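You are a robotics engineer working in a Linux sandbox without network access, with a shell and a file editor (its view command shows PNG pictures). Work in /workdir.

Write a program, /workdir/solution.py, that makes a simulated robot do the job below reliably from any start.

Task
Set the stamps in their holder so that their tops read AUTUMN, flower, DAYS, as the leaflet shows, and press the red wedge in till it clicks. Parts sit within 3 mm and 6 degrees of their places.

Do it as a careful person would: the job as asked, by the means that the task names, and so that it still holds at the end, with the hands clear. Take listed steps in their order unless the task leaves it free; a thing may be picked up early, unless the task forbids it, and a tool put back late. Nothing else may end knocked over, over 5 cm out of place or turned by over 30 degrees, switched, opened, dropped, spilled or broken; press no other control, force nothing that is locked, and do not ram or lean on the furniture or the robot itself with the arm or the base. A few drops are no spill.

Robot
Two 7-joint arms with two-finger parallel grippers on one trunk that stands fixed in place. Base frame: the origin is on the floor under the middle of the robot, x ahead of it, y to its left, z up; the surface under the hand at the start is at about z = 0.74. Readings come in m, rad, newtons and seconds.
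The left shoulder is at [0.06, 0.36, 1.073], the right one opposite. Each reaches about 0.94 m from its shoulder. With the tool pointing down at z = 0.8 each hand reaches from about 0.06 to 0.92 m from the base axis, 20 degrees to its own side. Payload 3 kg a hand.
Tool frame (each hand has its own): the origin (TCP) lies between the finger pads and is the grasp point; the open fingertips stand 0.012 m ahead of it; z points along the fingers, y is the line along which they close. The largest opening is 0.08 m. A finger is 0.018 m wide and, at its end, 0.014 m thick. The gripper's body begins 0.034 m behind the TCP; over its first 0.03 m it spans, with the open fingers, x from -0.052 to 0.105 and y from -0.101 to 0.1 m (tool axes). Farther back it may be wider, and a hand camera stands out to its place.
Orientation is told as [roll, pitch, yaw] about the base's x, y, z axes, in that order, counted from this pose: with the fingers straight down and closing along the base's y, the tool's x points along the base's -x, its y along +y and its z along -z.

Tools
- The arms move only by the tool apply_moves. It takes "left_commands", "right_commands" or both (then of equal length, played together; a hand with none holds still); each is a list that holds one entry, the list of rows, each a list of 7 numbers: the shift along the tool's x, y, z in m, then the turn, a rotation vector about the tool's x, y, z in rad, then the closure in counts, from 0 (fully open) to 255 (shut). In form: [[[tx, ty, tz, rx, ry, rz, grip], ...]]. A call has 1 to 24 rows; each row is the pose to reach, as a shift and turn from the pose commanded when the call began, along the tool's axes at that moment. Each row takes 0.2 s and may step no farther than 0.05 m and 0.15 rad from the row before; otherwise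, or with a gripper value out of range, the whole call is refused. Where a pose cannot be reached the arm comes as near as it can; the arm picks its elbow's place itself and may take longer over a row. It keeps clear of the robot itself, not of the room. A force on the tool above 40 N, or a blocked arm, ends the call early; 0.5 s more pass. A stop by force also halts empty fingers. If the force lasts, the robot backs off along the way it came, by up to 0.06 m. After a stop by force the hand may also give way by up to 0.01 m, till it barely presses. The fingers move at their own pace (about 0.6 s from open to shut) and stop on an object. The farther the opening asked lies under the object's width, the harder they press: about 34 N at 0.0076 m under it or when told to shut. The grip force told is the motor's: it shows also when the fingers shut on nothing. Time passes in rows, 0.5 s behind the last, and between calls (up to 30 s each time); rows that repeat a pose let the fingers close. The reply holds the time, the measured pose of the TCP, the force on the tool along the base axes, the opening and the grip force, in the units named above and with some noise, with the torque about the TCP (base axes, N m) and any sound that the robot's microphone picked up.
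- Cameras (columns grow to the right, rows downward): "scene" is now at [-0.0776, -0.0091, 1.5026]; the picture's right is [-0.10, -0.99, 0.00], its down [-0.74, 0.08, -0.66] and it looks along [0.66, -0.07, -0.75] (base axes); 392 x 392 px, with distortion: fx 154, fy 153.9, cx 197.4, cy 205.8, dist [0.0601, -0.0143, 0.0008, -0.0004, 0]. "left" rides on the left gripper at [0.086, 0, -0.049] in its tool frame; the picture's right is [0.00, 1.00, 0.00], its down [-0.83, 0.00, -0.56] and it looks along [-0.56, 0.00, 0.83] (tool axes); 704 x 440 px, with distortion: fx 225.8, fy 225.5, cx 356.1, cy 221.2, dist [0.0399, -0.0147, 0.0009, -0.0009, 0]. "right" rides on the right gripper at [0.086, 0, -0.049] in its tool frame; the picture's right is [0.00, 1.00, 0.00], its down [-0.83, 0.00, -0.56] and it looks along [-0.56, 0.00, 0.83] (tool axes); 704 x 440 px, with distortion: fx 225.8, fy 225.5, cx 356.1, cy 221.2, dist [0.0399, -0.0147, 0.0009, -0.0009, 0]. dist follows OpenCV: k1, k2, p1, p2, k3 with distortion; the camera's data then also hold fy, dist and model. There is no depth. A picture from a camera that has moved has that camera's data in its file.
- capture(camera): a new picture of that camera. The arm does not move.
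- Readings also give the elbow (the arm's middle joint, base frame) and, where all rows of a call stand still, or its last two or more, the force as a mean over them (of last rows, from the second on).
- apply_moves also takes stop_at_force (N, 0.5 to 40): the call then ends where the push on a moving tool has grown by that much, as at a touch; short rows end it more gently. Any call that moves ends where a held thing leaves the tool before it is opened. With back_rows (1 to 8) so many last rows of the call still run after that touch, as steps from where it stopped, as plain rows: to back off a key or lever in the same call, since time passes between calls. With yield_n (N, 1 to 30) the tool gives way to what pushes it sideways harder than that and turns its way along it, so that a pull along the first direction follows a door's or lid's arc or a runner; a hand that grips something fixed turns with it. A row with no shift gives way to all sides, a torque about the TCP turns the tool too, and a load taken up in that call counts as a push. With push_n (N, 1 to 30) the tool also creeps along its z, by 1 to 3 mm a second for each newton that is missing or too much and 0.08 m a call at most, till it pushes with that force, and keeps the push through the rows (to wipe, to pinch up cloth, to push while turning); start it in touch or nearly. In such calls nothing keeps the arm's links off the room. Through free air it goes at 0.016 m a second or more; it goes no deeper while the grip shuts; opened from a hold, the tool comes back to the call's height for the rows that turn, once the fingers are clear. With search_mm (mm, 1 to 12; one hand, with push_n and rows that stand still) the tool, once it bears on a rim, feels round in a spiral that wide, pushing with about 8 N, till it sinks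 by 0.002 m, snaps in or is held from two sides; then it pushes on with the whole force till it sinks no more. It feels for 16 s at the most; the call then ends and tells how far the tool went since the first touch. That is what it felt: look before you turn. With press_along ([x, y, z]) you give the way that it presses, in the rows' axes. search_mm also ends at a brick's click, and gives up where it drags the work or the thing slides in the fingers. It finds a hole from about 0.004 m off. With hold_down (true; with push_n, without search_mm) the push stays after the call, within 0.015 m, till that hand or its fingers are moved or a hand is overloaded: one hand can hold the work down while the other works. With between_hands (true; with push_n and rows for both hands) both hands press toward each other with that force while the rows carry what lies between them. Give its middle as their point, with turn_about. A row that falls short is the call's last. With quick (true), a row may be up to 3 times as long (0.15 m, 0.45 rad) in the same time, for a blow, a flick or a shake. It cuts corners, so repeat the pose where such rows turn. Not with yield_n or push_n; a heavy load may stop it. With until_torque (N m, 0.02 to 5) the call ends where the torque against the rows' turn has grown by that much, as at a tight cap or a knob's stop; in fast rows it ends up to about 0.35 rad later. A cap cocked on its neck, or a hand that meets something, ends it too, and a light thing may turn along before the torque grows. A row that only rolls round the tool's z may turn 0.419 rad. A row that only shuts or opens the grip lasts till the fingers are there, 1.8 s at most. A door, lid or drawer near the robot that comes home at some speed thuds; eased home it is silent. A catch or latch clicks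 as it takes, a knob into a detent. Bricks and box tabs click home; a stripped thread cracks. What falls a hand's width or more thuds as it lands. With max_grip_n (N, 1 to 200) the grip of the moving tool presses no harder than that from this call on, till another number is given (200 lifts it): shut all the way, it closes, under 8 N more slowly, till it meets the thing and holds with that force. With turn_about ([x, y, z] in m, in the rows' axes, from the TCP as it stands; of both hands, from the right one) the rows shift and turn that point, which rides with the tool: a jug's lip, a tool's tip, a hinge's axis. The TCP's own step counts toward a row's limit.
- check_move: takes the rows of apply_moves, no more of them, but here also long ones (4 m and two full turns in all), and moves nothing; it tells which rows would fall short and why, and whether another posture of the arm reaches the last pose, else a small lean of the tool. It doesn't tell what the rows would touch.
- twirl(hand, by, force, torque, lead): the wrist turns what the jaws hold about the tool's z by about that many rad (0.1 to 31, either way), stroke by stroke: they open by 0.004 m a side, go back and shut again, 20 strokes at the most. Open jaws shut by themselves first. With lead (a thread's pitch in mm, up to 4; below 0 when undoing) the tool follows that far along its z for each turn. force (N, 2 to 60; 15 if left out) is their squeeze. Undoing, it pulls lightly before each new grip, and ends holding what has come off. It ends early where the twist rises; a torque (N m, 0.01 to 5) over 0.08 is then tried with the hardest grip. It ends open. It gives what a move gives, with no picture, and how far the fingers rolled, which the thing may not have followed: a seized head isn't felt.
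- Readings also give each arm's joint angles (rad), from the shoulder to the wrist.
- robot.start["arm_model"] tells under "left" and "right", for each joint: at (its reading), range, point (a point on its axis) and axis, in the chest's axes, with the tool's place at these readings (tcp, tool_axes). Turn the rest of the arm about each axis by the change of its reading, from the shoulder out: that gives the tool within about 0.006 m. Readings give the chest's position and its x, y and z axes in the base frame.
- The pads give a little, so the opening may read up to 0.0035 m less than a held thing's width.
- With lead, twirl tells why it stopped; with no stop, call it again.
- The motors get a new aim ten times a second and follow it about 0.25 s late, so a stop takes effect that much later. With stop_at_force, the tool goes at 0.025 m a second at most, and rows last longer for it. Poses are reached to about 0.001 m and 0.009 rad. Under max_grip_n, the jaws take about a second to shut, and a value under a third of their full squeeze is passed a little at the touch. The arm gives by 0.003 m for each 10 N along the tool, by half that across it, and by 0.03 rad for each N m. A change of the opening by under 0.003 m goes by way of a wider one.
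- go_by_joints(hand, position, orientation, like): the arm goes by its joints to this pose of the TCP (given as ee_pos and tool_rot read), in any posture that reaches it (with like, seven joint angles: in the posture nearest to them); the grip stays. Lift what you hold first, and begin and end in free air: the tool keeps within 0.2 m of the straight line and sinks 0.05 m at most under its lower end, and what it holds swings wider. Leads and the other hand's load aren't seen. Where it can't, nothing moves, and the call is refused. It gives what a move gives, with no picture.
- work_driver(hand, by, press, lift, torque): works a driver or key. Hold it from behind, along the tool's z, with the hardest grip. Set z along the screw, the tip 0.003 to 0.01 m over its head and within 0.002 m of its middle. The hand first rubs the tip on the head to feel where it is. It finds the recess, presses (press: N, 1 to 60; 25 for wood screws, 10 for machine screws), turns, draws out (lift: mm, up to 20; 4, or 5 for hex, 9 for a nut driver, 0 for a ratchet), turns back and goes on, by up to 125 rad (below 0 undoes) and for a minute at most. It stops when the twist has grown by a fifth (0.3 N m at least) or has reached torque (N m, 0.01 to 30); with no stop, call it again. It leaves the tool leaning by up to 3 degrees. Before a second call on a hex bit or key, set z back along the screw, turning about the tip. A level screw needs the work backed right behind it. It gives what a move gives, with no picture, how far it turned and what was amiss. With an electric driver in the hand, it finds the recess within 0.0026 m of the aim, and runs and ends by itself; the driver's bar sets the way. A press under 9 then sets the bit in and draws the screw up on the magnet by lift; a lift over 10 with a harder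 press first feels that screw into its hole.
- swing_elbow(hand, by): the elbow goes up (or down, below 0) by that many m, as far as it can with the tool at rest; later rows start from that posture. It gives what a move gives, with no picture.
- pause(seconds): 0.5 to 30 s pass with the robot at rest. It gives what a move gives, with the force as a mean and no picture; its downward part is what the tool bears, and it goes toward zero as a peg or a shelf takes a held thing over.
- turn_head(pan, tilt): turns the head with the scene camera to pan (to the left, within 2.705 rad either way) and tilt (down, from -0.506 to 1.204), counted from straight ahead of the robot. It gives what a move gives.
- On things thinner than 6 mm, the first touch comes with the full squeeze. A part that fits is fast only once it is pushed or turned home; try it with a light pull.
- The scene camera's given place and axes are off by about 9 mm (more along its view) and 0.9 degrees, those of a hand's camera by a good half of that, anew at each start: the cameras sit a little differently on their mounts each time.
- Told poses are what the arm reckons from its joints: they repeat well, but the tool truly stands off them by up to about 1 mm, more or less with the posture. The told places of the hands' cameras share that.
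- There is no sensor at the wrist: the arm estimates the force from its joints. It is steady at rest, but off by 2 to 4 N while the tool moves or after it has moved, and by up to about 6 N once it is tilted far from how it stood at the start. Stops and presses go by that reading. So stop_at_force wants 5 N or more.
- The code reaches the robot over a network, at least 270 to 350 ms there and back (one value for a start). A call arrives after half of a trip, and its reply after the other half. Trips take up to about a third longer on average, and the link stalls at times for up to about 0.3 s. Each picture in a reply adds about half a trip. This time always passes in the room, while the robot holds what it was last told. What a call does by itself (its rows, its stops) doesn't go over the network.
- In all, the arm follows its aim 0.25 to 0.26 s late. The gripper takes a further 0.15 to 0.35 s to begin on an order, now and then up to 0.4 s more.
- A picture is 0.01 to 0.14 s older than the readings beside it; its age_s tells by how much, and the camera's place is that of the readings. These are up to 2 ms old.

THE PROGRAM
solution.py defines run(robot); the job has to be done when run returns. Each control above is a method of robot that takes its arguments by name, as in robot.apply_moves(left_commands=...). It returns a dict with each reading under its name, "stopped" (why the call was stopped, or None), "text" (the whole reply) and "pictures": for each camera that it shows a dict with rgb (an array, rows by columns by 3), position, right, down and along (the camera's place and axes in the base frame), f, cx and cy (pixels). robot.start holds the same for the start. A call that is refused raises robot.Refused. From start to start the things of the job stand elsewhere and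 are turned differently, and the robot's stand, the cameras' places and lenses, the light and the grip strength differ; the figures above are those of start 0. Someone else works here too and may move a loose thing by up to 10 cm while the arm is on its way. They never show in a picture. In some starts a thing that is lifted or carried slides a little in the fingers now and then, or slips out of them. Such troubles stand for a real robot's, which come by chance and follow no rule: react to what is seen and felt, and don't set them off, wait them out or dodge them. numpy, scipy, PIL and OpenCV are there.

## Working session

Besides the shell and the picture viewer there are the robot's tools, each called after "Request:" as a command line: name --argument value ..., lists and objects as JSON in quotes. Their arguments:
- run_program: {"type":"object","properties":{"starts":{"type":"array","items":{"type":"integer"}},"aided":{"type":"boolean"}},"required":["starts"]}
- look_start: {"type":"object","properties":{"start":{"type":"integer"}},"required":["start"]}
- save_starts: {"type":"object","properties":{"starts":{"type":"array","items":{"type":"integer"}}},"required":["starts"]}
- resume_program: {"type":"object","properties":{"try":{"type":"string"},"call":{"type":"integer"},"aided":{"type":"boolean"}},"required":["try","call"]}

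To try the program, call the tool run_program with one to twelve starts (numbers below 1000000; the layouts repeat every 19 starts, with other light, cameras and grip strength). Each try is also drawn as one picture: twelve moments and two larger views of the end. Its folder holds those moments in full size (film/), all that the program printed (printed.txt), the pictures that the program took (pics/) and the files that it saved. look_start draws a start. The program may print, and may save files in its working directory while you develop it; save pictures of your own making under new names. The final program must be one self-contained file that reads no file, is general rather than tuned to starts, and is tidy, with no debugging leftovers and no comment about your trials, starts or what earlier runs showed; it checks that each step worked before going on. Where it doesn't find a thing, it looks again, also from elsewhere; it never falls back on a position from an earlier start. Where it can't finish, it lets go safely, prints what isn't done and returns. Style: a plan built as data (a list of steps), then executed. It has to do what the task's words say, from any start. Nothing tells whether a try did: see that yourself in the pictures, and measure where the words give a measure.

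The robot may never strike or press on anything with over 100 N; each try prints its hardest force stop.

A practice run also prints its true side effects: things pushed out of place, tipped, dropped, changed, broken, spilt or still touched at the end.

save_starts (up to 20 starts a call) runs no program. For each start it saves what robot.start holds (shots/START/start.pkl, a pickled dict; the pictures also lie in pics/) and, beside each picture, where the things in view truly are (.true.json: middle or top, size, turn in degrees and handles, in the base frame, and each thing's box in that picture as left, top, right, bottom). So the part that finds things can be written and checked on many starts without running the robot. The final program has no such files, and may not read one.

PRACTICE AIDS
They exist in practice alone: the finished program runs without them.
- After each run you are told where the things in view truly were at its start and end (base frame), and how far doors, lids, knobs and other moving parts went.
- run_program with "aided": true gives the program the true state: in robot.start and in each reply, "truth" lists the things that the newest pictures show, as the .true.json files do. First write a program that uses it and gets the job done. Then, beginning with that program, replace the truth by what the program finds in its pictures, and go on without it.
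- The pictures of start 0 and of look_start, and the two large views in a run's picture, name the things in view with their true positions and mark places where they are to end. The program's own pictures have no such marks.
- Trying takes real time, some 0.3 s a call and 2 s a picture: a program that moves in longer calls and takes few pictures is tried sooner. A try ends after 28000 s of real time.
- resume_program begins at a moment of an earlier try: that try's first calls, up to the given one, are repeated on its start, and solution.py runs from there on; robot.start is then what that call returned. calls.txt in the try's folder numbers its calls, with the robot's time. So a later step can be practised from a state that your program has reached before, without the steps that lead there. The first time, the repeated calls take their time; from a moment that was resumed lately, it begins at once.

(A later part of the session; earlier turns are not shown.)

```bash
cd /workdir && cat src/e_job.py
```

```text
# ------------------------------------------------------------------ the job

# Camera poses for the left hand, mirrored for the right: ahead of and beside the board's middle,
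# height, yaw, tilt. The second set looks from elsewhere and takes in the table round the board.
SURVEYS = [[(-0.18, 0.30, 0.99, 0.0, 0.35), (-0.02, 0.30, 0.98, 0.0, 0.1), (-0.03, 0.07, 0.97, 0.0, 0.0),
            (-0.16, 0.08, 0.98, 0.0, 0.6), (-0.02, 0.22, 0.91, -1.57, 0.0), (0.03, 0.16, 0.92, -2.95, 0.0)],
           [(-0.03, 0.43, 0.97, 0.0, 0.2), (-0.24, 0.40, 0.97, 0.0, 0.5), (-0.28, 0.14, 0.97, 0.0, 0.5),
            (-0.10, 0.17, 0.95, 0.0, 0.3), (-0.07, 0.02, 0.93, 0.0, 0.0), (0.04, 0.30, 0.93, -1.57, 0.0),
            (0.02, 0.10, 0.93, -2.6, 0.0)]]
TRIES = 40      # looks, transfers and recoveries that may be spent on bringing one part to its place


class Job:
    """The steps of the plan and what they have found out so far."""

    def __init__(self, robot):
        self.robot = robot
        self.arms = [Arm(robot, name) for name in SIDES]
        self.labels = Labels()
        self.bench = self.planner = self.mounts = None
        self.current = None     # the transfer that is under way
        self.squeezed = False   # whether a cocked part was squeezed since the last transfer
        self.unfound = 0        # how many parts the last search didn't turn up
        self.spares_at_risk = False
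        self.lookouts = {}      # for each stamp of the row, an arm and a pose from which it was seen

    # Looking.

    def make_way(self, arm=None):
        for other in self.arms:
            if other is not arm and not other.pose.near(other.rest, 0.02, 0.1):
                other.move(*self.planner.route(other, other.pose, other.rest))

    def travel(self, arm, goal):
        self.make_way(arm)
        arm.move(*self.planner.route(arm, arm.pose, goal))

    def views(self, pictures):
        return [View(picture, self.mounts[hand], hidden) for hand, picture, hidden in pictures]

    def look(self, arm):
        views = self.views([arm.picture()])
        self.labels.update(self.bench, views)
        return views[0]

    def look_around(self, part, bearings):
        arm, poses = self.planner.viewpoints(part, bearings)
        pictures = []
        for pose in poses:
            with contextlib.suppress(Mishap):
                self.travel(arm, pose)
                pictures.append(arm.picture())
        views = self.views(pictures)
        self.labels.update(self.bench, views)
        return views

    def surveys(self):
        """Takes one set of pictures of the bench after the other, and each time yields all so far."""
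        pictures, middle = [], self.bench.spot(0, 0, 0)
        for poses in SURVEYS:
            for arm, (ahead, beside, z, yaw, tilt) in itertools.product(self.arms, poses):
                pose = Pose(middle + [ahead, arm.side * beside, z], arm.side * yaw, tilt)
                pose = pose.shifted(-pose.axes @ CAMERA_IN_TOOL)
                if arm.span(pose) < ARM_SPAN - 0.006:
                    with contextlib.suppress(Mishap):
                        arm.set_opening(FULL_OPENING)
                        self.travel(arm, pose)
                        pictures.append(arm.picture())
            yield pictures

    def take_stock(self, views):
        """Finds all the parts anew, those in the row too."""
        bench = self.bench
        bench.reopen_row()
        bench.parts = [part for part in bench.parts if part.name in GLYPHS]
        self.labels.update(bench, views)
        bench.extend_row()
        if bench.missing_wedge():
            find_blocks(bench, views, WEDGE)
        if bench.missing_stamps():
            find_blocks(bench, views, UNREAD)

    def search(self):
        """Surveys the bench, and if need be again from elsewhere, until every part is accounted for."""
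        bench = self.bench
        for pictures in self.surveys():
            views = self.views(pictures)
            self.take_stock(views)
            if not bench.missing():
                break
        if bench.missing() and bench.phantoms:
            bench.phantoms = []
            self.take_stock(views)
        self.unfound = bench.missing()

    def find(self, place):
        """The part to work on for that place. A missing stamp may be one whose label doesn't show."""
        bench = self.bench
        parts = bench.named(place.name) or bench.named(UNREAD) * (place.name != WEDGE)
        return min(parts, key=lambda part: part.distance(place.centre), default=None)

    def inspect(self, part):
        """Looks at a part that shows no label from all sides, to see how it rests and where its foot is."""
        bench, views = self.bench, self.look_around(part, part.block()[2] + np.arange(4) * np.pi / 2)
        if part not in bench.parts:
            return
        bench.forget(part)
        score, seen = fit_block(bench, views, part.name, part.centre)
        seen = tell_ends(views, seen) if score > 0.27 else None
        if not seen or seen.name == UNREAD and seen.stands and not bench.is_on_holder(seen):
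            bench.phantoms.append(part)
        else:
            bench.add(seen)
            bench.inspected.append(seen)

    # Handling.

    def choose(self, part, place):
        """The best transfer that the arm itself confirms it can make."""
        for transfer in itertools.islice(self.planner.transfers(part, place), 20):
            self.make_way(transfer.arm)
            if self.planner.confirm(transfer):
                return transfer
        self.make_way()
        for arm in self.arms:
            arm.unwind()
        self.bench.forget(part)
        raise Mishap(f"there is no safe way to move the {part.name}")

    def approach(self, part, place):
        """Hovers over the part until a fresh picture bears the chosen transfer out. None if it is gone."""
        transfer = self.choose(part, place)
        for _ in range(3):
            planned, arm = transfer, transfer.arm
            arm.set_opening(transfer.opening)
            self.travel(arm, self.planner.hover(transfer.pick))
            view = self.look(arm)
            if part.name not in GLYPHS and view.shows(part.centre, 0.01, 1.2 * MM):
                if OUTLINES[part.name].fit([view], part)[0] < 0.2:
                    self.bench.forget(part)
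            if part not in self.bench.parts:
                return None
            transfer = self.choose(part, place)
            if transfer.arm is arm and transfer.pick.near(planned.pick, 0.01, 0.3):
                break
        return transfer

    def pick(self, transfer):
        arm = transfer.arm
        arm.set_opening(transfer.opening)
        self.travel(arm, self.planner.hover(transfer.pick))
        blocked = arm.feel(transfer.pick)
        if not blocked:
            arm.set_opening(0.0)
        held = arm.width + 0.001
        if blocked or abs(held - transfer.width) > (0.005 if transfer.part.name == UNREAD else 0.002):
            self.planner.failed.append(transfer.pick)
            raise Mishap(f"no grip on the {transfer.part.name}")
        arm.load, transfer.width = transfer.load, held
        self.bench.forget(transfer.part)

    @staticmethod
    def check_grip(transfer):
        if transfer.arm.width < transfer.width - 0.004:
            raise Mishap(f"the {transfer.part.name} slipped out of the fingers")

    def let_go(self, arm):
        """Opens the fingers a little and lifts them clear."""
        arm.load = np.zeros((0, 3))
        if arm.is_shut:
            arm.set_opening(arm.width + 0.010)
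        clear = self.planner.hover(arm.pose.at_height(min(arm.point[2], 0.8)))
        if clear.point[2] > arm.point[2]:
            arm.move(clear)

    def set_down(self, transfer):
        arm = transfer.arm
        self.look(arm)
        if any(part.distance(transfer.result.centre) < 0.03 for part in self.bench.parts):
            raise Mishap("something has come to stand on the free spot")
        arm.feel(transfer.put.shifted(-OVERSHOOT * UP))
        self.check_grip(transfer)
        if arm.point[2] > transfer.put.point[2] + 0.012:
            self.bench.add(replace(transfer.result, name=UNREAD))
            raise Mishap("something lies on the free spot")
        self.let_go(arm)
        self.bench.add(replace(transfer.result))
        self.look(arm)

    def insert(self, transfer):
        """Lowers the part into the slot. A stamp is then slid up to its neighbour, the wedge pushed home."""
        arm, is_wedge = transfer.arm, transfer.part.name == WEDGE
        score, holder = shift_holder([self.look(arm)], self.bench.holder, 1, 0.0025, 0.2 * MM)
        self.bench.holder = holder if score > 0.15 else self.bench.holder
        transfer = transfer.ending_at(self.bench.next_place())
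        along, across = transfer.result.axes.T[:2]
        for aside in (0.0, 0.0015, -0.0015):
            entry = transfer.put.shifted(aside * across + (0 if is_wedge else INSERT_GAP) * along)
            arm.move(entry.at_height(arm.pose.point[2]))
            arm.feel(entry.shifted(-OVERSHOOT * UP), force=WEDGE_N if is_wedge else TOUCH_N)
            self.check_grip(transfer)
            if arm.point[2] < entry.point[2] + 0.010 or is_wedge and arm.clicked:
                break
            arm.move(arm.pose.shifted(0.012 * UP))
        else:
            self.planner.failed.append(transfer.put)
            del self.bench.row[-1:]     # it may have been shifted, so it is to be found anew
            raise Mishap(f"the {transfer.part.name} doesn't go into the slot")
        if not is_wedge:
            lifted = arm.pose.shifted(0.0015 * UP)
            arm.feel(lifted, lifted.shifted(-(INSERT_GAP + OVERSHOOT) * along))
        self.let_go(arm)
        self.bench.add(transfer.result)
        if not is_wedge:
            self.look(arm)
            self.lookouts[len(self.bench.row)] = arm, arm.pose
        elif not arm.clicked:
            self.press_home(transfer.result, transfer.result)

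    def press_home(self, wedge, place):
        """Presses on the top of the wedge, which stands in its place, with the shut fingers."""
        grips = self.planner.grips(place, [1], MILD, self.bench.blocks(wedge))
        if not grips:
            raise Stuck("the fingers can't get at the wedge")
        arm, home = grips[0].arm, replace(grips[0].pick, point=place.top + UP * finger_depth(grips[0].pick.tilt))
        home.point[:2] -= (home.axes @ [FINGER_HALF_WIDTH * -np.sign(home.tilt), 0, TIP_AHEAD])[:2]
        arm.set_opening(0.0)
        self.travel(arm, self.planner.hover(home))
        arm.feel(home.shifted(-OVERSHOOT * UP), force=PRESS_N)
        self.let_go(arm)
        if not arm.clicked:
            raise Stuck("the wedge is in the slot but doesn't click")

    def straighten(self, part):
        """Squeezes a part that is cocked in the slot upright. Pulled as it is, it would lift the holder."""
        upright, across = self.bench.place(0), self.bench.holder.axes[:, 1]
        upright.centre = part.centre - (part.centre - upright.centre) @ across * across
        self.squeezed = True
        for grip in self.planner.grips(upright, [1], MILD, self.bench.blocks(part))[:1]:
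            self.current = grip
            grip.arm.set_opening(0.056)
            self.travel(grip.arm, self.planner.hover(grip.pick))
            if not grip.arm.feel(grip.pick):
                grip.arm.set_opening(0.0)
            self.bench.forget(part)
            self.recover()

    def recover(self):
        """Puts back what is still held, and lifts the open hand clear."""
        transfer, arm = self.current, self.current.arm
        if len(arm.load) and arm.width > transfer.width - 0.004:
            self.travel(arm, self.planner.hover(transfer.pick))
            arm.feel(transfer.pick.shifted(-OVERSHOOT * UP))
            self.bench.add(transfer.part)
        self.let_go(arm)
        self.current = None
        self.look(arm)

    def advance(self, next_place):
        """Does one thing toward filling the next place: a search, a closer look or a transfer."""
        bench, place = self.bench, next_place()
        wanted = self.find(place)
        if not wanted or bench.missing() > self.unfound:
            self.search()
            if not self.find(next_place()):
                raise Stuck(f"the {next_place().name} can't be found")
            return
        part = self.planner.first_to_move(wanted, place)
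        if bench.needs_inspection(part):
            self.inspect(part)
        elif bench.is_cocked(part) and not self.squeezed:
            self.straighten(part)
        elif (part.name == place.name == WEDGE and part.uprightness and not part.leans
              and part.distance(place.centre) < 0.008):
            self.press_home(part, place)
        else:
            self.transfer(part, place if part is wanted else None)

    def transfer(self, part, place):
        """Picks the part up, and puts it in its place if it can go straight there, or else on a free spot."""
        self.bench.inspected, self.squeezed = [], False
        self.spares_at_risk |= any(spare.name == part.name for spare in self.bench.spares)
        if part in self.bench.row:
            self.bench.parts.append(self.bench.row.pop())
        transfer = self.current = self.approach(part, place)
        if transfer:
            self.pick(transfer)
            self.travel(transfer.arm, self.planner.hover(transfer.put))
            self.check_grip(transfer)
            into_slot = transfer.result is place and place not in self.bench.spares
            (self.insert if into_slot else self.set_down)(transfer)
            self.current = None

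    def work_until(self, done, next_place):
        """Brings parts to the places that `next_place` names, clearing up after any mishap."""
        for _ in range(TRIES):
            if not self.current and done():
                return
            try:
                self.recover() if self.current else self.advance(next_place)
            except Mishap as mishap:
                self.spares_at_risk = True
                print(f"Trying again: {mishap}")
        raise Stuck(f"the {next_place().name} won't go to its place")

    # The steps.

    def find_holder(self):
        holder = spot_holder([View(picture) for picture in self.robot.start["pictures"].values()])
        for pan, tilt in ((0.0, 0.85), (0.4, 0.8), (-0.4, 0.8)):
            if holder is None:
                for arm in self.arms:
                    arm.move(arm.rest.at_height(1.1))
                self.robot.turn_head(pan=pan, tilt=tilt)
                holder = spot_holder([View(self.robot.capture(camera="scene")["pictures"]["scene"])])
        if holder is None:
            raise Stuck("the holder isn't in sight")
        self.bench = Bench(holder)
        self.planner = Planner(self.bench, self.arms)

    def survey_bench(self):
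        """Calibrates the hand cameras, measures the holder and finds the parts."""
        bench = self.bench
        for pictures in self.surveys():
            views = [View(picture, hidden=hidden) for _, picture, hidden in pictures]
            bench.board = bench.holder = measure_holder(views, bench.holder)[1]
            self.mounts = calibrate(self.labels, bench, pictures)
            if self.mounts:
                break
        else:
            raise Stuck("too few stamps are in sight to calibrate the cameras")
        views = self.views(pictures)
        score, holder = measure_holder(views, bench.holder)
        if score < 0.25:
            raise Stuck("the holder isn't where it was seen, with its mark at the right")
        bench.board = bench.holder = holder
        self.take_stock(views)
        bench.spares = [replace(part) for part in bench.parts if part.name in GLYPHS and part.name not in ROW]

    def set_stamp(self, index):
        """Brings the stamp of that number to the holder, until a picture shows it in its place."""
        self.work_until(lambda: self.bench.extend_row() > index, self.bench.next_place)

    def check_row(self):
        """Reads the whole row once more before it is locked, from where its stamps were put in."""
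        bench, views = self.bench, []
        for index, stamp in enumerate(bench.row):
            for lookout in (None, min(index + 2, len(ROW) - 1), index):
                if lookout in self.lookouts:
                    arm, pose = self.lookouts[lookout]
                    self.travel(arm, pose)
                    views.append(self.look(arm))
                fits = (self.labels.fit([view], stamp.name, stamp.top, heading(stamp.axes[:, 0])) for view in views)
                if any(score > STILL_THERE and seen.is_at(bench.place(index), 0.006, 0.1) for score, seen in fits):
                    break
            else:
                print(f"Trying again: stamp {index + 1}, {stamp.name}, is no longer seen in its place")
                del bench.row[index:]
                break
        for index in range(len(bench.row), len(ROW)):
            self.set_stamp(index)

    def lock_row(self):
        bench = self.bench
        for arm in self.arms:
            arm.clicked = False
        self.work_until(lambda: bench.extend_row() == len(ROW) and any(arm.clicked for arm in self.arms),
                        bench.next_place)
        bench.parts = [part for part in bench.parts if part.name != WEDGE]
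        bench.row.append(bench.next_place())

    def mind_spares(self):
        """After a mishap, looks whether the spare stamps still stand as they did, and puts them back if not."""
        for home in self.bench.spares if self.spares_at_risk else []:
            self.look_around(home, [np.pi])
            self.work_until(lambda: any(part.is_at(home, 0.02, 0.3) for part in self.bench.named(home.name)),
                            lambda: home)

    def clear_hands(self):
        if self.current:
            self.recover()
        self.make_way()


@dataclass
class Step:
    title: str
    action: Callable
    arguments: tuple = ()


PLAN = [Step("find the holder", Job.find_holder),
        Step("survey the bench", Job.survey_bench),
        *[Step(f"set stamp {index + 1}, {name}", Job.set_stamp, (index,)) for index, name in enumerate(ROW)],
        Step("check the row", Job.check_row),
        Step("press the wedge in till it clicks", Job.lock_row),
        Step("see that the spare stamps stand as before", Job.mind_spares),
        Step("take the hands clear", Job.clear_hands)]


def run(robot):
    job, troubles = Job(robot), (Stuck, Mishap, robot.Refused)
    for number, step in enumerate(PLAN):
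        try:
            step.action(job, *step.arguments)
        except troubles as trouble:
            print(f"Stopped: {trouble}. Not done: {'; '.join(left.title for left in PLAN[number:])}.")
            if job.planner:
                with contextlib.suppress(*troubles):
                    job.clear_hands()
            return
    print("The stamps are set and the wedge has clicked.")
```

```bash
cd /workdir && cat src/b_vision.py
```

```text
# ------------------------------------------------------------------ pictures

class Camera:
    """A pinhole with distortion. `mount` corrects its told place and axes: a shift and a turn."""

    def __init__(self, picture, mount):
        axes = np.column_stack([picture["right"], picture["down"], picture["along"]])
        self.position = picture["position"] + axes @ mount[:3]
        self.axes = axes @ Rotation.from_rotvec(mount[3:]).as_matrix()
        self.focal = np.array([picture["f"], picture.get("fy", picture["f"])])
        self.middle = np.array([picture["cx"], picture["cy"]])
        self.dist = [float(term) for term in picture.get("dist", np.zeros(5))]

    def project(self, points):
        x, y, depth = self.axes.T @ (points - self.position).reshape(-1, 3).T
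        x, y = (x, y) / np.maximum(depth, 1e-4)
        r2 = np.minimum(x * x + y * y, 4.0)
        k1, k2, p1, p2, k3 = self.dist
        gain = 1 + r2 * (k1 + r2 * (k2 + r2 * k3))
        gain += 2 * (p2 * x + p1 * y)
        return np.stack([(x * gain + p2 * r2) * self.focal[0] + self.middle[0],
                         (y * gain + p1 * r2) * self.focal[1] + self.middle[1]], -1).reshape(*points.shape[:-1], 2)

    def cast(self, point, z):
        """Where the line of sight through `point` is at height z."""
        sight = point - self.position
        return self.position + sight * (z - self.position[2]) / sight[2]

    def coarseness(self, points):
        """The length of a pixel on a level surface."""
        sight = self.position - points
        return (sight ** 2).sum(-1) / np.maximum(sight[..., 2], 1e-4) / self.focal[0]


class View(Camera):
    """A picture as maps of brightness and hue. `hidden` lists convex bodies that block the sight."""

    def __init__(self, picture, mount=np.zeros(6), hidden=()):
        super().__init__(picture, mount)
        rgb = np.asarray(picture["rgb"], np.float32)
        red, green, blue = cv2.split(cv2.GaussianBlur(rgb, (0, 0), 0.6) + 4)
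        self.grey = rgb[..., 1].copy()
        self.warm, self.red = (red - blue) / (red + blue), (red - green) / (red + green)
        rows, columns = np.indices(self.grey.shape)
        self.clear = np.uint8(np.hypot(columns - self.middle[0], rows - self.middle[1]) < 1.6 * self.focal[0])
        self.clear = self.clear_of(hidden)
        self.warm -= np.median(self.warm[self.clear > 0])
        self.red -= np.median(self.red[self.clear > 0])

    def clear_of(self, bodies):
        """The map of the usable pixels, less those that these convex bodies cover."""
        clear = self.clear.copy()
        for body in bodies:
            cv2.fillConvexPoly(clear, cv2.convexHull(self.project(body).astype(np.int32)), 0)
        return cv2.erode(clear, np.ones((5, 5), np.uint8), borderValue=0)

    def sample(self, image, points):
        pixels = self.project(np.atleast_2d(points)).astype(np.float32)
        return cv2.remap(image, pixels.reshape(-1, pixels.shape[-2], 2), None,
                         cv2.INTER_LINEAR).reshape(points.shape[:-1])

    def sees(self, points):
        return (self.sample(self.clear, points) > 0) & ((points - self.position) @ self.axes[:, 2] > 0)

    def shows(self, point, radius, coarsest):
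        """Whether a level patch is in full view, not too slanted and sharp enough."""
        sight = self.position - point
        return (self.coarseness(point) < coarsest and sight[2] > 0.4 * np.linalg.norm(sight)
                and self.sees(point + grid((-radius, 0, radius), (-radius, 0, radius), [0])).all())


def level_grid(middle, reach, step, z):
    """A square of points at height z, as an array of rows and columns."""
    ticks = np.arange(-reach, reach, step)
    x, y = np.meshgrid(middle[0] + ticks, middle[1] + ticks, indexing="ij")
    return np.stack([x, y, np.full_like(x, z)], -1)


# ------------------------------------------------------------------ reading the labels

READABLE, STILL_THERE = 0.905, 0.86     # correlations at which a label counts as read, and as seen again
DISCORD = 0.012                         # the score lost for each millimetre by which pictures disagree


def draw_glyph(name, u, v, blur):
    """The brightness of a label at (u, v) millimetres from its middle."""
    canvas = np.zeros((320, 320), np.uint8)
    strokes = [np.round(np.array(stroke) * 10 + 160).astype(np.int32) for stroke in GLYPHS[name]]
    cv2.polylines(canvas, strokes, False, 255, 28 if name == FLOWER else 23)
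    canvas[:86] = canvas[235:] = 0
    soft = cv2.GaussianBlur(canvas.astype(np.float32), (0, 0), blur * 10)
    return 255 - cv2.remap(soft, np.float32(u * 10 + 160), np.float32(v * 10 + 160), cv2.INTER_LINEAR)


def standardise(values, shades):
    """Scales rows to unit length, after taking out their mean and the slope that a shadow gives them."""
    for shade in shades:
        values = values - (values * shade).sum(-1, keepdims=True) * shade
    return unit(values)


class Labels:
    """Finds the labels of standing stamps by correlation with the glyphs."""

    def __init__(self):
        self.u, self.v = grid(np.linspace(-7.2, 7.2, 21), np.linspace(-9, 9, 27)).T
        self.shades = unit(np.array([np.ones_like(self.u), self.u, self.v]))
        self.glyphs = {name: np.vstack([draw_glyph(name, self.u[None], self.v[None], blur)
                                        for blur in (0.35, 0.6, 0.95)]) for name in GLYPHS}
        self.yaws = np.radians(np.arange(0, 360, 10))
        u, v = self.turned(-self.yaws, *grid(range(-11, 12), range(-11, 12)).T)
        self.masks = np.float32((abs(u) < 7.3) & (abs(v) < 9.3))
        self.mask_shades = np.float32(unit(self.masks * [np.ones_like(u), u, v]))
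        bank = np.array([draw_glyph(name, u, v, 0.8) for name in GLYPHS])
        self.bank = standardise(bank * self.masks, self.mask_shades).reshape(-1, 23 * 23)

    @staticmethod
    def turned(yaws, u, v):
        cos, sin = np.cos(yaws)[:, None], np.sin(yaws)[:, None]
        return cos * u - sin * v, sin * u + cos * v

    def spot(self, view, z):
        """Likely labels in one picture, taken to be at height z: (score, point, [(name, yaw), ...])."""
        plane = level_grid(view.position, 0.26, MM, z)
        usable = np.uint8(view.sees(plane) & (view.coarseness(plane) < 2.0 * MM))
        usable = cv2.erode(usable, np.ones((17, 17), np.uint8)) > 0
        grey = cv2.GaussianBlur(view.sample(view.grey, plane), (0, 0), 0.6) + 4
        ink = 1 - grey / cv2.morphologyEx(grey, cv2.MORPH_CLOSE, np.ones((7, 7), np.uint8))
        ink = cv2.blur(ink * (ink > 0.1), (15, 15))
        likely = usable & (ink > 0.035) & (ink > 0.7 * cv2.dilate(ink, np.ones((9, 9), np.uint8)))
        cells = np.argwhere(likely[11:-11, 11:-11])
        patches = np.lib.stride_tricks.sliding_window_view(grey, (23, 23))[tuple(cells.T)].reshape(-1, 23 * 23)
        patches = patches - patches.mean(1, keepdims=True)
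        spread = patches ** 2 @ self.masks.T - sum((patches @ shade.T) ** 2 for shade in self.mask_shades)
        scores = (patches @ self.bank.T).reshape(-1, len(GLYPHS), len(self.yaws)) / np.sqrt(spread + 500)[:, None]
        best, found = scores.max((1, 2)), []
        while best.size and best.max() > 0.78:
            peak = np.argmax(best)
            apart = np.linalg.norm(cells - cells[peak], axis=1)
            guesses = [(name, self.yaws[np.argmax(row)]) for name, row in zip(GLYPHS, scores[apart < 2.5].max(0))
                       if row.max() > best[peak] - 0.08]
            found.append((best[peak], plane[tuple(cells[peak] + 11)], guesses))
            best = np.where(apart < 13, 0, best)
        return found

    def cut(self, patch, poses):
        """The label's samples from a patch round it, for each pose: two shifts in millimetres and a yaw."""
        x, y = np.array(self.turned(poses[:, 2], self.u, self.v)) + poses.T[:2, :, None]
        return cv2.remap(patch, np.float32(y / 0.4 + 50), np.float32(x / 0.4 + 50), cv2.INTER_LINEAR)

    def match(self, view, name, top, yaws):
        """Fits a glyph in one picture, from each of these yaws: rows of two shifts, a yaw and a score."""
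        plane, glyph = level_grid(top, 20 * MM, 0.4 * MM, top[2]), self.glyphs[name]
        templates, patch = standardise(glyph, self.shades), np.sqrt(view.sample(view.grey, plane) + 4)

        def score(poses):
            return (standardise(self.cut(patch, poses), self.shades) @ templates.T).max(1)

        starts = [max(zip(score(poses), poses), key=lambda start: start[0])[1]
                  for poses in (grid((0, -2, 2), (0, -2, 2), [yaw]) for yaw in yaws)]
        fits = np.array([np.hstack(climb(score, start, [0.8, 0.8, 0.06])) for start in starts])
        grey, warm, red = (self.cut(view.sample(image, plane), fits[:1])[0]
                           for image in (view.grey, view.warm, view.red))
        paper, ink = glyph[0] > 230, glyph[0] < 50
        label_like = (warm[paper].mean() < 0.19 and grey[ink].mean() < 0.7 * grey[paper].mean()
                      and (name != FLOWER or red[ink].mean() > red[paper].mean() + 0.1))
        return fits - [0, 0, 0, 0.15 * (not label_like)]

    def fit(self, views, name, top, yaw):
        """Refines a guess at a label in the sharpest pictures that show it: (score, stamp)."""
        views = [view for view in views if view.shows(top, 0.008, 2.0 * MM)]
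        views = sorted(views, key=lambda view: view.coarseness(top))[:4]
        if not views:
            return 0.0, None
        yaws = yaw + np.array({"S": [0, np.pi], FLOWER: [0, -np.pi / 3, np.pi / 3]}.get(name, [0]))
        fits = np.array([self.match(view, name, top, yaws) for view in views])
        weights = [view.coarseness(top) ** -2 for view in views]
        means = np.average(fits, 0, weights)
        means[:, 3] -= DISCORD * np.average(np.linalg.norm((fits - means)[..., :2], axis=-1), 0, weights)
        x, y, yaw, score = means[np.argmax(means[:, 3])]
        return score, Part(name, top + [x * MM, y * MM, -HEIGHT / 2], turn(UP, yaw))

    def update(self, bench, views):
        """Brings the bench's standing stamps up to date with what the pictures show."""
        for part in [part for part in bench.row + bench.parts if part.name in GLYPHS]:
            close = [view for view in views if view.shows(part.top, 0.013, 1.3 * MM)]
            score, fitted = self.fit(close, part.name, part.top, heading(part.axes[:, 0]))
            if score > STILL_THERE and bench.has_room_for(fitted):
                part.centre, part.axes = fitted.centre, fitted.axes
            elif close:
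                bench.forget(part)
        heights = HEIGHT + np.unique([TABLE_Z, BOARD_Z, LEDGE_Z, *np.array(FITTINGS)[:, 4]])
        spots = [(*spot, view) for view in views for spot in self.spot(view, BOARD_Z + HEIGHT - 0.004)]
        for _, point, guesses, view in sorted(spots, key=lambda spot: -spot[0]):
            if any(part.name in GLYPHS and part.distance(view.cast(point, part.top[2])) < 0.011
                   for part in bench.row + bench.parts):
                continue
            tops = [view.cast(point, z) for z in heights]
            fits = [self.fit(views, name, top, yaw) for top in tops
                    if np.isclose(bench.levels(top), top[2] - HEIGHT).any() for name, yaw in guesses]
            score, stamp = max(fits, key=lambda fit: fit[0], default=(0.0, None))
            if score > READABLE and bench.has_room_for(stamp):
                bench.add(stamp)
            elif score > READABLE and all(part.room(stamp.centre) > 0.005 for part in bench.row + bench.parts):
                bench.add(replace(stamp, name=UNREAD))      # it can't be standing straight there


def calibrate(labels, bench, pictures):
    """Finds the hand cameras' mounts from where the same labels show in several pictures."""
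    top, marks, sightings = BOARD_Z + HEIGHT, [], []
    for number, (hand, picture, hidden) in enumerate(pictures):
        view = View(picture, hidden=hidden)
        for _, point, guesses in labels.spot(view, top):
            score, stamp = max((labels.fit([view], name, point, yaw) for name, yaw in guesses),
                               key=lambda fit: fit[0])
            if score < READABLE or bench.levels(stamp.top) != [BOARD_Z]:
                continue
            same = [k for k, mark in enumerate(marks) if mark.name == stamp.name and mark.distance(point) < 0.02]
            marks += [] if same else [stamp]
            sightings.append((number, same[0] if same else len(marks) - 1, *view.project(stamp.top)))
    hands = sorted({hand for hand, _, _ in pictures})
    usual = np.array([0.004] * 3 + [0.009] * 3)
    sightings = np.array(sightings).reshape(-1, 4)

    def errors(values):
        mounts = dict(zip(hands, values[:6 * len(hands)].reshape(-1, 6) * usual))
        tops = np.array([mark.top for mark in marks]) + np.c_[values[6 * len(hands):].reshape(-1, 2) * MM,
                                                              np.zeros(len(marks))]
        misses = []
        for number, (hand, picture, _) in enumerate(pictures):
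            seen = sightings[sightings[:, 0] == number]
            misses.append(Camera(picture, mounts[hand]).project(tops[seen[:, 1].astype(int)]) - seen[:, 2:])
        return np.r_[values[:6 * len(hands)], np.vstack(misses).ravel() / 0.3]

    if len(sightings) < len(marks) + 6 * len(hands):
        return None
    values = least_squares(errors, np.zeros(6 * len(hands) + 2 * len(marks)), loss="soft_l1", f_scale=1.5).x
    return dict(zip(hands, values[:6 * len(hands)].reshape(-1, 6) * usual))


# ------------------------------------------------------------------ finding things by their outline

class Outline:
    """Rates poses of a convex body by the step in hue across its outline in the pictures."""

    def __init__(self, corners, hue, contrast, spacing):
        self.hue, self.contrast = hue, contrast
        hull, samples = ConvexHull(corners), []
        normals = hull.equations[:, :3]
        for face, side in itertools.product(range(len(normals)), range(3)):
            other = hull.neighbors[face, side]
            if other > face and normals[face] @ normals[other] < 0.9999:
                a, b = corners[np.delete(hull.simplices[face], side)]
                count = int(np.clip(np.linalg.norm(b - a) / spacing, 1, 24))
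                samples += [(a + (b - a) * (k + 0.5) / count, b - a, normals[face], normals[other])
                            for k in range(count)]
        self.points, self.edges, self.left, self.right = np.array(samples).transpose(1, 0, 2)

    def score(self, views, centres, axes, margin=0.0):
        total, count = 0.0, 1e-6
        for view in views:
            sight = self.points - (view.position - centres)[:, None] @ axes
            on_outline = (sight * self.left).sum(-1) * (sight * self.right).sum(-1) < 0
            across = np.cross(self.edges, sight)
            across *= np.sign((across * (self.left + self.right)).sum(-1, keepdims=True))
            width = np.maximum(margin, 1.3 * np.linalg.norm(sight, axis=-1, keepdims=True) / view.focal[0])
            across *= width / (np.linalg.norm(across, axis=-1, keepdims=True) + 1e-12)
            inner, outer = (centres[:, None] + (self.points + side * across) @ axes.transpose(0, 2, 1)
                            for side in (-1, 1))
            counted = on_outline & view.sees(outer)
            hue = getattr(view, self.hue)
            total += (np.tanh((view.sample(hue, inner) - view.sample(hue, outer)) / self.contrast) * counted).sum(1)
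            count += counted.sum(1)
        return total / np.maximum(count, 0.2 * len(self.points))

    def fit(self, views, part, slack=0.0, yaws=(0.0,)):
        """Shifts and turns the part on its surface, searching `slack` around: (score, fitted part)."""
        def moved(poses):
            return part.centre + poses * [1, 1, 0], turn(UP, poses[:, 2]) @ part.axes

        pose, swing = np.zeros(3), 2 * MM / part.size.max()
        if slack:
            shifts = np.linspace(-slack, slack, 5)
            poses = grid(shifts, shifts, yaws)
            pose = poses[np.argmax(self.score(views, *moved(poses), slack / 2))]
            pose, _ = climb(lambda p: self.score(views, *moved(p), 2.5 * MM), pose, [2 * MM, 2 * MM, 2 * swing], 2)
        pose, score = climb(lambda p: self.score(views, *moved(p)), pose, [0.8 * MM, 0.8 * MM, swing], 3)
        centres, axes = moved(pose[None])
        return score, Part(part.name, centres[0], axes[0])

    def fit_leaning(self, views, part, level):
        """The part as it rests on that surface with only an edge, which runs along its present y."""
        def posed(poses):
            axes = turn(UP, poses[:, 2]) @ turn([0, 1, 0], poses[:, 3]) @ part.axes
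            return np.c_[part.centre[:2] + poses[:, :2], level + abs(axes[:, 2]) @ part.size / 2], axes

        shifts = np.linspace(-0.012, 0.012, 7)
        poses = grid(shifts, shifts, np.radians(range(0, 360, 20)), np.radians([20, 45, 70]))
        pose = poses[np.argmax(self.score(views, *posed(poses), 4 * MM))]
        pose, score = climb(lambda p: self.score(views, *posed(p), 2.5 * MM), pose, [2 * MM, 2 * MM, 0.1, 0.12], 2)
        centres, axes = posed(pose[None])
        return score, Part(part.name, centres[0], axes[0])

    def fit_freely(self, views, part):
        """Shifts and turns the part every way, whatever it rests on: (score, fitted part)."""
        def moved(poses):
            return part.centre + poses[:, :3], Rotation.from_rotvec(poses[:, 3:]).as_matrix() @ part.axes

        step = np.repeat([MM, 0.06], 3)
        pose, _ = climb(lambda p: self.score(views, *moved(p), 2.5 * MM), np.zeros(6), 2 * step, 2)
        pose, score = climb(lambda p: self.score(views, *moved(p)), pose, 0.8 * step, 3)
        centres, axes = moved(pose[None])
        return score, Part(part.name, centres[0], axes[0])


def tapered_corners(size, foot, taper):
    """The corners of a block that narrows to the size `foot` over the last `taper` of its height."""
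    body = box_corners(size - UP * taper) + UP * taper / 2
    return np.vstack([body, grid((-0.5, 0.5), (-0.5, 0.5), [-0.5]) * [*foot, size[2]]])


OUTLINES = {HOLDER: Outline(box_corners(HOLDER_SIZE), "red", -0.2, 0.003),
            WEDGE: Outline(tapered_corners(WEDGE_SIZE - MM, (0.0045, 0.021), 0.010), "red", 0.45, 0.004),
            UNREAD: Outline(tapered_corners(STAMP_SIZE, (0.015, 0.019), 0.003), "warm", 0.2, 0.004)}


def spot_holder(views):
    """The long teal holder, roughly, from pictures of the whole table; None if none shows it."""
    fits = []
    for view in views:
        plane = level_grid((0.65, 0.0), 0.65, 0.003, RIM_Z - 0.005)
        teal = np.uint8(view.sees(plane) & (view.sample(view.red, plane) < -0.09))
        count, blobs = cv2.connectedComponents(cv2.morphologyEx(teal, cv2.MORPH_CLOSE, np.ones((9, 9), np.uint8)))
        for points in (plane[blobs == k] for k in range(1, count)):
            axes = np.linalg.svd(points - points.mean(0), full_matrices=False)[2]
            extent = np.ptp(points @ axes.T, axis=0)
            if 0.18 < extent[0] < 0.33 and extent[1] < 0.08:
                along = axes[0] * -np.sign(axes[0, 1])
                guess = Part(HOLDER, np.r_[points.mean(0)[:2], RIM_Z - HOLDER_SIZE[2] / 2], turn(UP, heading(along)))
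                fits.append(OUTLINES[HOLDER].fit([view], guess, 0.016, (-0.04, 0.0, 0.04)))
    score, holder = max(fits, key=lambda fit: fit[0], default=(0, None))
    return holder if score > 0.2 else None


def shift_holder(views, holder, axis, reach, step, yaws=(0.0,)):
    """Tries every shift of the holder along one of its axes, at each yaw: (score, holder at the best)."""
    shifts, yaws = grid(np.arange(-reach, reach, step), yaws).T
    centres, axes = holder.centre + np.outer(shifts, holder.axes[:, axis]), turn(UP, yaws) @ holder.axes
    scores = OUTLINES[HOLDER].score(views, centres, axes, step)
    return scores.max(), Part(HOLDER, centres[np.argmax(scores)], axes[np.argmax(scores)])


def measure_holder(views, holder):
    """The holder in the hand cameras' pictures, by its outline and its red mark: (score, holder)."""
    holder = shift_holder(views, holder, 1, 0.05, 2 * MM, np.linspace(-0.06, 0.06, 7))[1]
    holder = OUTLINES[HOLDER].fit(views, holder)[1]
    shifts = np.outer(np.arange(-0.045, 0.045, MM), holder.axes[:, 0])
    marks = holder.top + TRIANGLE_X * holder.axes[:, 0] + shifts
    seen = np.array([view.sees(marks) for view in views])
    redness = (seen * [view.sample(view.red, marks) for view in views]).sum(0) / np.maximum(seen.sum(0), 1)
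    holder = replace(holder, centre=holder.centre + shifts[np.argmax(np.convolve(redness, np.ones(5), "same"))])
    score, holder = OUTLINES[HOLDER].fit(views, shift_holder(views, holder, 0, 0.006, 0.5 * MM)[1])
    return score * (redness.max() > 0.05), holder


LYING = [turn([0, 1, 0], np.pi / 2), turn([0, 1, 0], np.pi / 2) @ turn(UP, np.pi / 2)]
EDGES_ALONG_Y = [np.eye(3), turn(UP, np.pi / 2), turn([1, 0, 0], np.pi / 2)]
END_FOR_END = turn([0, 1, 0], np.pi)


def fit_block(bench, views, name, point):
    """The wedge, or a stamp that shows no label, near `point`, however it rests: (score, part)."""
    views = sorted((view for view in views if view.shows(point, 0.006, 3.0 * MM)),
                   key=lambda view: view.coarseness(point))[:5]
    outline, fits, leaning = OUTLINES[name], [], []
    for level in bench.levels(point) if views else []:
        for axes in [np.eye(3)] + LYING:
            guess = Part(name, point, axes)
            guess.centre = np.r_[point[:2], level + guess.half_height]
            fits.append(outline.fit(views, guess, 0.008, np.radians(range(0, 180, 20))))
        leaning += [outline.fit_leaning(views, Part(name, point, axes), level) for axes in EDGES_ALONG_Y]
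    for _, guess in sorted(leaning, key=lambda fit: -fit[0])[:3]:
        if bench.could_prop(guess):
            score, part = outline.fit_freely(views, guess)
            fits += [(score - 0.05, part)] if part.leans else []
    return max((fit for fit in fits if bench.has_room_for(fit[1])), key=lambda fit: fit[0], default=(0.0, None))


def tell_ends(views, part):
    """Refits a block with its foot at the right end: the wedge's taper or a stamp's red rubber."""
    outline = OUTLINES[part.name]
    fits = [outline.fit(views, replace(part, axes=part.axes @ flip)) for flip in (np.eye(3), END_FOR_END)]
    if part.name == WEDGE:
        return max(fits, key=lambda fit: fit[0])[1]
    rubber_on_top, ticks = 0.0, np.linspace(-0.31, 0.31, 8)
    for view, end in itertools.product(views, (-1, 1)):
        face = part.centre + grid(ticks, ticks, [end / 2]) * part.size @ part.axes.T
        facing = max(end * part.axes[:, 2] @ unit(view.position - face.mean(0)) - 0.2, 0) * view.sees(face).all()
        # Rubber is red all over; the flower's label only in places.
        rubber_on_top += end * facing * (np.quantile(view.sample(view.red, face), 0.2) - 0.14)
    return fits[int(rubber_on_top > 0)][1]


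def find_blocks(bench, views, name):
    """Adds to the bench the wedge, or the stamps that show no label, found by their colour."""
    outline, fits = OUTLINES[name], []
    known = np.delete(bench.blocks(), range(1 + len(HOLDER_BLOCKS)), axis=0)
    unexplained = [view.clear_of(part.corners for part in bench.row + bench.parts) for view in views]
    for level in (TABLE_Z, BOARD_Z, RIM_Z, LEDGE_Z + HEIGHT):
        plane = level_grid(bench.spot(0, 0, 0), 0.55, 0.003, level + 0.010)
        plane = plane[plane[:, 0, 0] > bench.spot(0, -TABLE_FRONT, 0)[0]]
        total, count = np.zeros((2, *plane.shape[:2]), np.float32)
        for view, clear in zip(views, unexplained):
            seen = (view.sample(clear, plane) > 0) & (view.coarseness(plane) < 3.0 * MM)
            total += seen * np.clip(view.sample(getattr(view, outline.hue), plane) / outline.contrast, -0.5, 1.3)
            count += seen
        colour = cv2.morphologyEx(total / np.maximum(count, 1), cv2.MORPH_TOPHAT, np.ones((15, 15)))
        colour = cv2.GaussianBlur(colour, (0, 0), 1.3)
        for point in plane[(colour > 0.4) & (colour == cv2.dilate(colour, np.ones((9, 9))))]:
            if round(level, 3) in bench.levels(point) and bench.clearances(point[None], 0, known).min() > 0.002:
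                fits.append(fit_block(bench, views, name, point))
    for score, part in sorted(fits, key=lambda fit: -fit[0]):
        if score < 0.33 or not (bench.missing_wedge() if name == WEDGE else bench.missing_stamps()):
            break
        beside = bench.parts + bench.phantoms + [other for other in bench.row if other.top[2] > part.centre[2]]
        if all(part.room(other.centre) > 0.005 for other in beside):
            bench.add(part)
```

```bash
cd /workdir && cat dev/wrap.py dev/drops.py dev/s.sh dev/l.sh dev/z8.py
```

```text
# ---- development recorder
import pickle as _pk, traceback as _tb, time as _tm
_LOG = open("log.txt", "w"); _REC = []; _S = {"n": 0, "pic": 0, "truth": None, "clock": 0}
def _r(x, k=1000, d=1): return np.round(np.array(x, float) * k, d).tolist()
def _log(*a): _LOG.write(" ".join(map(str, a)) + "\n"); _LOG.flush()
def _nm(t): return "wedge" if "wedge" in t else "flower" if "flower" in t else "holder" if "holder" in t else t[7].upper()
def _d(p):
    s = f"{p.name} {_r(p.centre)} yaw {np.degrees(heading(p.axes[:, 0])):.0f} up {p.uprightness}"
    T = [t for t in _S["truth"] or [] if t["name"].startswith(("letter", "flower", "locking", "stamp holder")) and (("holder" in t["name"]) == (p.name == HOLDER))]
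    if T:
        t = min(T, key=lambda t: np.linalg.norm(t["centre"] - p.centre))
        s += f" [true {_nm(t['name'])} err {_r(p.centre - t['centre'])} yaw {t['yaw']} tilt {t['tilt']}]"
    return s
class _Rec:
    def __init__(s, r): s.r = r; s.start = r.start; s.Refused = r.Refused; _REC.append(("start", {}, s.strip(r.start)))
    def strip(s, rep):
        rep = dict(rep)
        if rep.get("truth"): _S["truth"] = rep["truth"]
        rep["pictures"] = {c: {k: v for k, v in p.items() if k != "rgb"} for c, p in (rep.get("pictures") or {}).items()}
        return rep
    def __getattr__(s, m):
        def call(**kw):
            rep = getattr(s.r, m)(**kw); _S["n"] += 1; _S["clock"] = rep.get("clock", _S["clock"]); _REC.append((m, kw, s.strip(rep)))
            if m == "apply_moves":
                h = "left" if "left_commands" in kw else "right"; rows = kw[h + "_commands"][0]
                ex = {k: str(v)[:90] for k, v in rep.items() if v and not k.startswith(("left_", "right_", "chest", "head", "truth", "text", "pictures", "clock", "stopped in", "stops so")) and "joints allow" not in k}
                if "as was asked" in (rep["stopped"] or ""): ex["stopped"] = "touch"
                _log(f"    #{_S['n']} {rep['clock']:.0f}s {h[0]} n{len(rows)}{' F' if 'stop_at_force' in kw else ''} p{_r(rep[h+'_ee_pos'])} r{_r(rep[h+'_tool_rot'], 57.3, 0)} f{rep[h+'_ft_force']} w{rep[h+'_width']*1000:.1f} q4,7={rep[h+'_joint angles'][3]},{rep[h+'_joint angles'][6]}", ex or "")
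            elif m == "capture": _S["pic"] += 1; _log(f"    #{_S['n']} pic {_S['pic']} {kw}")
            elif any("would fall short" in k for k in rep): _log(f"    #{_S['n']} CHECK", rep["text"][:200])
            return rep
        return call
def _trace(cls, name, after=None, before=None):
    f = getattr(cls, name)
    def g(self, *a, **k):
        if before: _log(before(self, *a))
        try: out = f(self, *a, **k)
        except Mishap as e: _log("  MISHAP in", name, e); raise
        if after: _log(after(self, out, *a))
        return out
    setattr(cls, name, g)
def _t(t): return f"{t.arm.name} pick {_r(t.pick.point)} {np.degrees(t.pick.yaw):.0f}/{np.degrees(t.pick.tilt):.0f} put {_r(t.put.point)} {np.degrees(t.put.yaw):.0f}/{np.degrees(t.put.tilt):.0f} w{t.width} cost {t.cost:.1f}"
_trace(Job, "advance", before=lambda s, pl: f"ADVANCE {len(s.bench.row)} {pl().name} t={_S['clock']:.0f}")
_trace(Job, "choose", after=lambda s, t, p, pl: f"  choose {_d(p)} -> {'SLOT' if t.result is pl else 'spot'} {_t(t)}")
_trace(Job, "inspect", after=lambda s, o, p: f"  inspected {_d(p)} -> " + ("PHANTOM" if p in s.bench.phantoms else _d(s.bench.inspected[-1]) + str(_r(s.bench.inspected[-1].axes[2], 1, 2)) if s.bench.inspected else "read"))
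_trace(Job, "take_stock", after=lambda s, o, v: "STOCK " + _d(s.bench.holder) + f" row {len(s.bench.row)}" + "\n" + "\n".join("   " + _d(p) for p in s.bench.parts))
_trace(Job, "insert", after=lambda s, o, *v: "  holder " + _d(s.bench.holder))
_trace(Job, "straighten", before=lambda s, *a: "  STRAIGHTEN")
_trace(Job, "press_home", before=lambda s, *a: "  PRESS")
_trace(Job, "set_stamp", after=lambda s, o, i: f"  seated {i}: {_d(s.bench.row[i])}")
_trace(Job, "check_row", before=lambda s: "CHECK_ROW", after=lambda s, o: "ROW " + " ".join(f"{p.name}{_r((p.centre - s.bench.place(i).centre)[:2])}" for i, p in enumerate(s.bench.row)))
_forget = Bench.forget
def _f(s, p):
    if p in s.parts and _tb.extract_stack()[-2].name in ("update", "approach"): _log("  lost", _d(p))
    _forget(s, p)
Bench.forget = _f
for _s in PLAN: _s.action = getattr(Job, _s.action.__name__)
_run = run
def run(robot):
    t0 = _tm.time()
    try: _run(_Rec(robot))
    except Exception: _log(_tb.format_exc()); print(_tb.format_exc()[-600:])
    _log("END real", round(_tm.time() - t0), "cpu", round(_tm.process_time())); _pk.dump(_REC, open("rec.pkl", "wb"))


# ---- practice harness: lets a carried part fall at awkward places
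_rng = np.random.default_rng(int(_tm.time() * 1000) % 100000); _done = set()
_KINDS = {0: "rowend", 1: "rowend", 3: "row", 4: "spare", 6: "rowend", 8: "rowend", 10: "rowend", 11: "rowend"}
_pick = Job.pick
def _pick2(self, t):
    _pick(self, t); b = self.bench; n = len(b.row); kind = _KINDS.get(n)
    if not kind or n in _done or not t.part.stands or b.is_on_holder(t.part): return
    if kind == "rowend" and not b.is_on_holder(t.result): return
    j = lambda s: np.r_[_rng.uniform(-s, s, 2), 0]
    p = {"spare": lambda: min(b.spares, key=lambda s: s.distance(t.put.point) + _rng.uniform(0, .1)).centre + j(.011),
         "row": lambda: b.place(n - 1).centre + j(.008),
         "rowend": lambda: b.place(n).centre + j(.008) + .004 * b.holder.axes[:, 0]}[kind]()
    goal = replace(t.put, point=np.r_[p[:2], 0.853], yaw=t.put.yaw + _rng.uniform(-.12, .12))
    if t.arm.strain(goal) > 8: return
    _done.add(n); self.travel(t.arm, goal); _log("  FORCED DROP", kind, t.part.name, _r(p))
    t.arm.set_opening(0.04); t.arm.set_opening(0.0)
    T = [x for x in self.robot.capture(camera=t.arm.name)["truth"] if x["name"].startswith(("letter", "flower", "locking")) and _nm(x["name"]) == t.part.name]
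    if T: x = min(T, key=lambda x: np.linalg.norm(x["centre"] - p)); _log("  LANDED", _r((x["centre"] - b.place(n).centre) @ b.holder.axes), x["yaw"], x["tilt"])
    raise Mishap("forced drop " + kind)
Job.pick = _pick2
#!/bin/bash
# summary of a run's logs
for d in /workdir/runs/$1_start*; do echo "== $(basename $d) adv $(grep -c ADVANCE $d/log.txt) stock $(grep -c STOCK $d/log.txt) checks $(grep -c 'CHECK [lr]' $d/log.txt) $(tail -1 $d/log.txt)"; grep -E "MISHAP|lost|^ROW|Traceback|Error|heard|'stopped': '[^t]" $d/log.txt | grep -v "MISHAP in \(advance\|choose\|inspect\|fill\)XX" | cut -c1-${2:-230} | head -${3:-10}; done
#!/bin/bash
# l.sh RUN pattern lines : decisions after a pattern
awk -v p="$2" '$0~p{f=1} f' /workdir/runs/$1/log.txt | grep -vE "^    #[0-9]+ ([0-9]+s|pic|CHECK)|^   [A-Za-z]+ \[|^  holder|MISHAP in advance (there|the N)" | sed -E 's/unread stamp/?/g; s/(\.[0-9]),/,/g; s/\.[0-9]\]/]/g; s/ cost/ c/; s/^ADVANCE/A/' | cut -c1-${4:-190} | head -${3:-30}
# can a lying part behind the holder be gripped?  rows: distance behind; columns: yaw 0..165
from u4 import *
import sol
def row(hx,hy,name,ax,x,y):
    b=Bench(Part(HOLDER,np.r_[hx,hy,.7685],turn(UP,-np.pi/2))); b.row=[b.place(i) for i in range(11 if name==WEDGE else 6)]
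    P=Planner(b,[Arm(Fake,k) for k in SIDES]); o=''
    for yaw in range(0,180,15):
        p=Part(name,b.holder.centre+b.holder.axes@[x,y,0],turn(UP,np.radians(yaw))@ax); p.centre[2]=BOARD_Z+p.half_height
        if not b.has_room_for(p): o+=' '; continue
        c=P.grip_cost(p,[0,1,2],b.blocks()) if not hasattr(P,'any_grips') else min([g.cost for g in P.any_grips(p,b.blocks())],default=np.inf)
        o+='X' if np.isinf(c) else '.' if c<10 else 'o' if c<20 else 'O'
    return o
for hx,hy in eval(sys.argv[1]):
    for y in (.035,.05,.065,.08):
        print(hx,hy,y,*['|'+row(hx,hy,n,LYING[0],x,y) for n,x in ((UNREAD,0),(WEDGE,.08))],flush=True)
```

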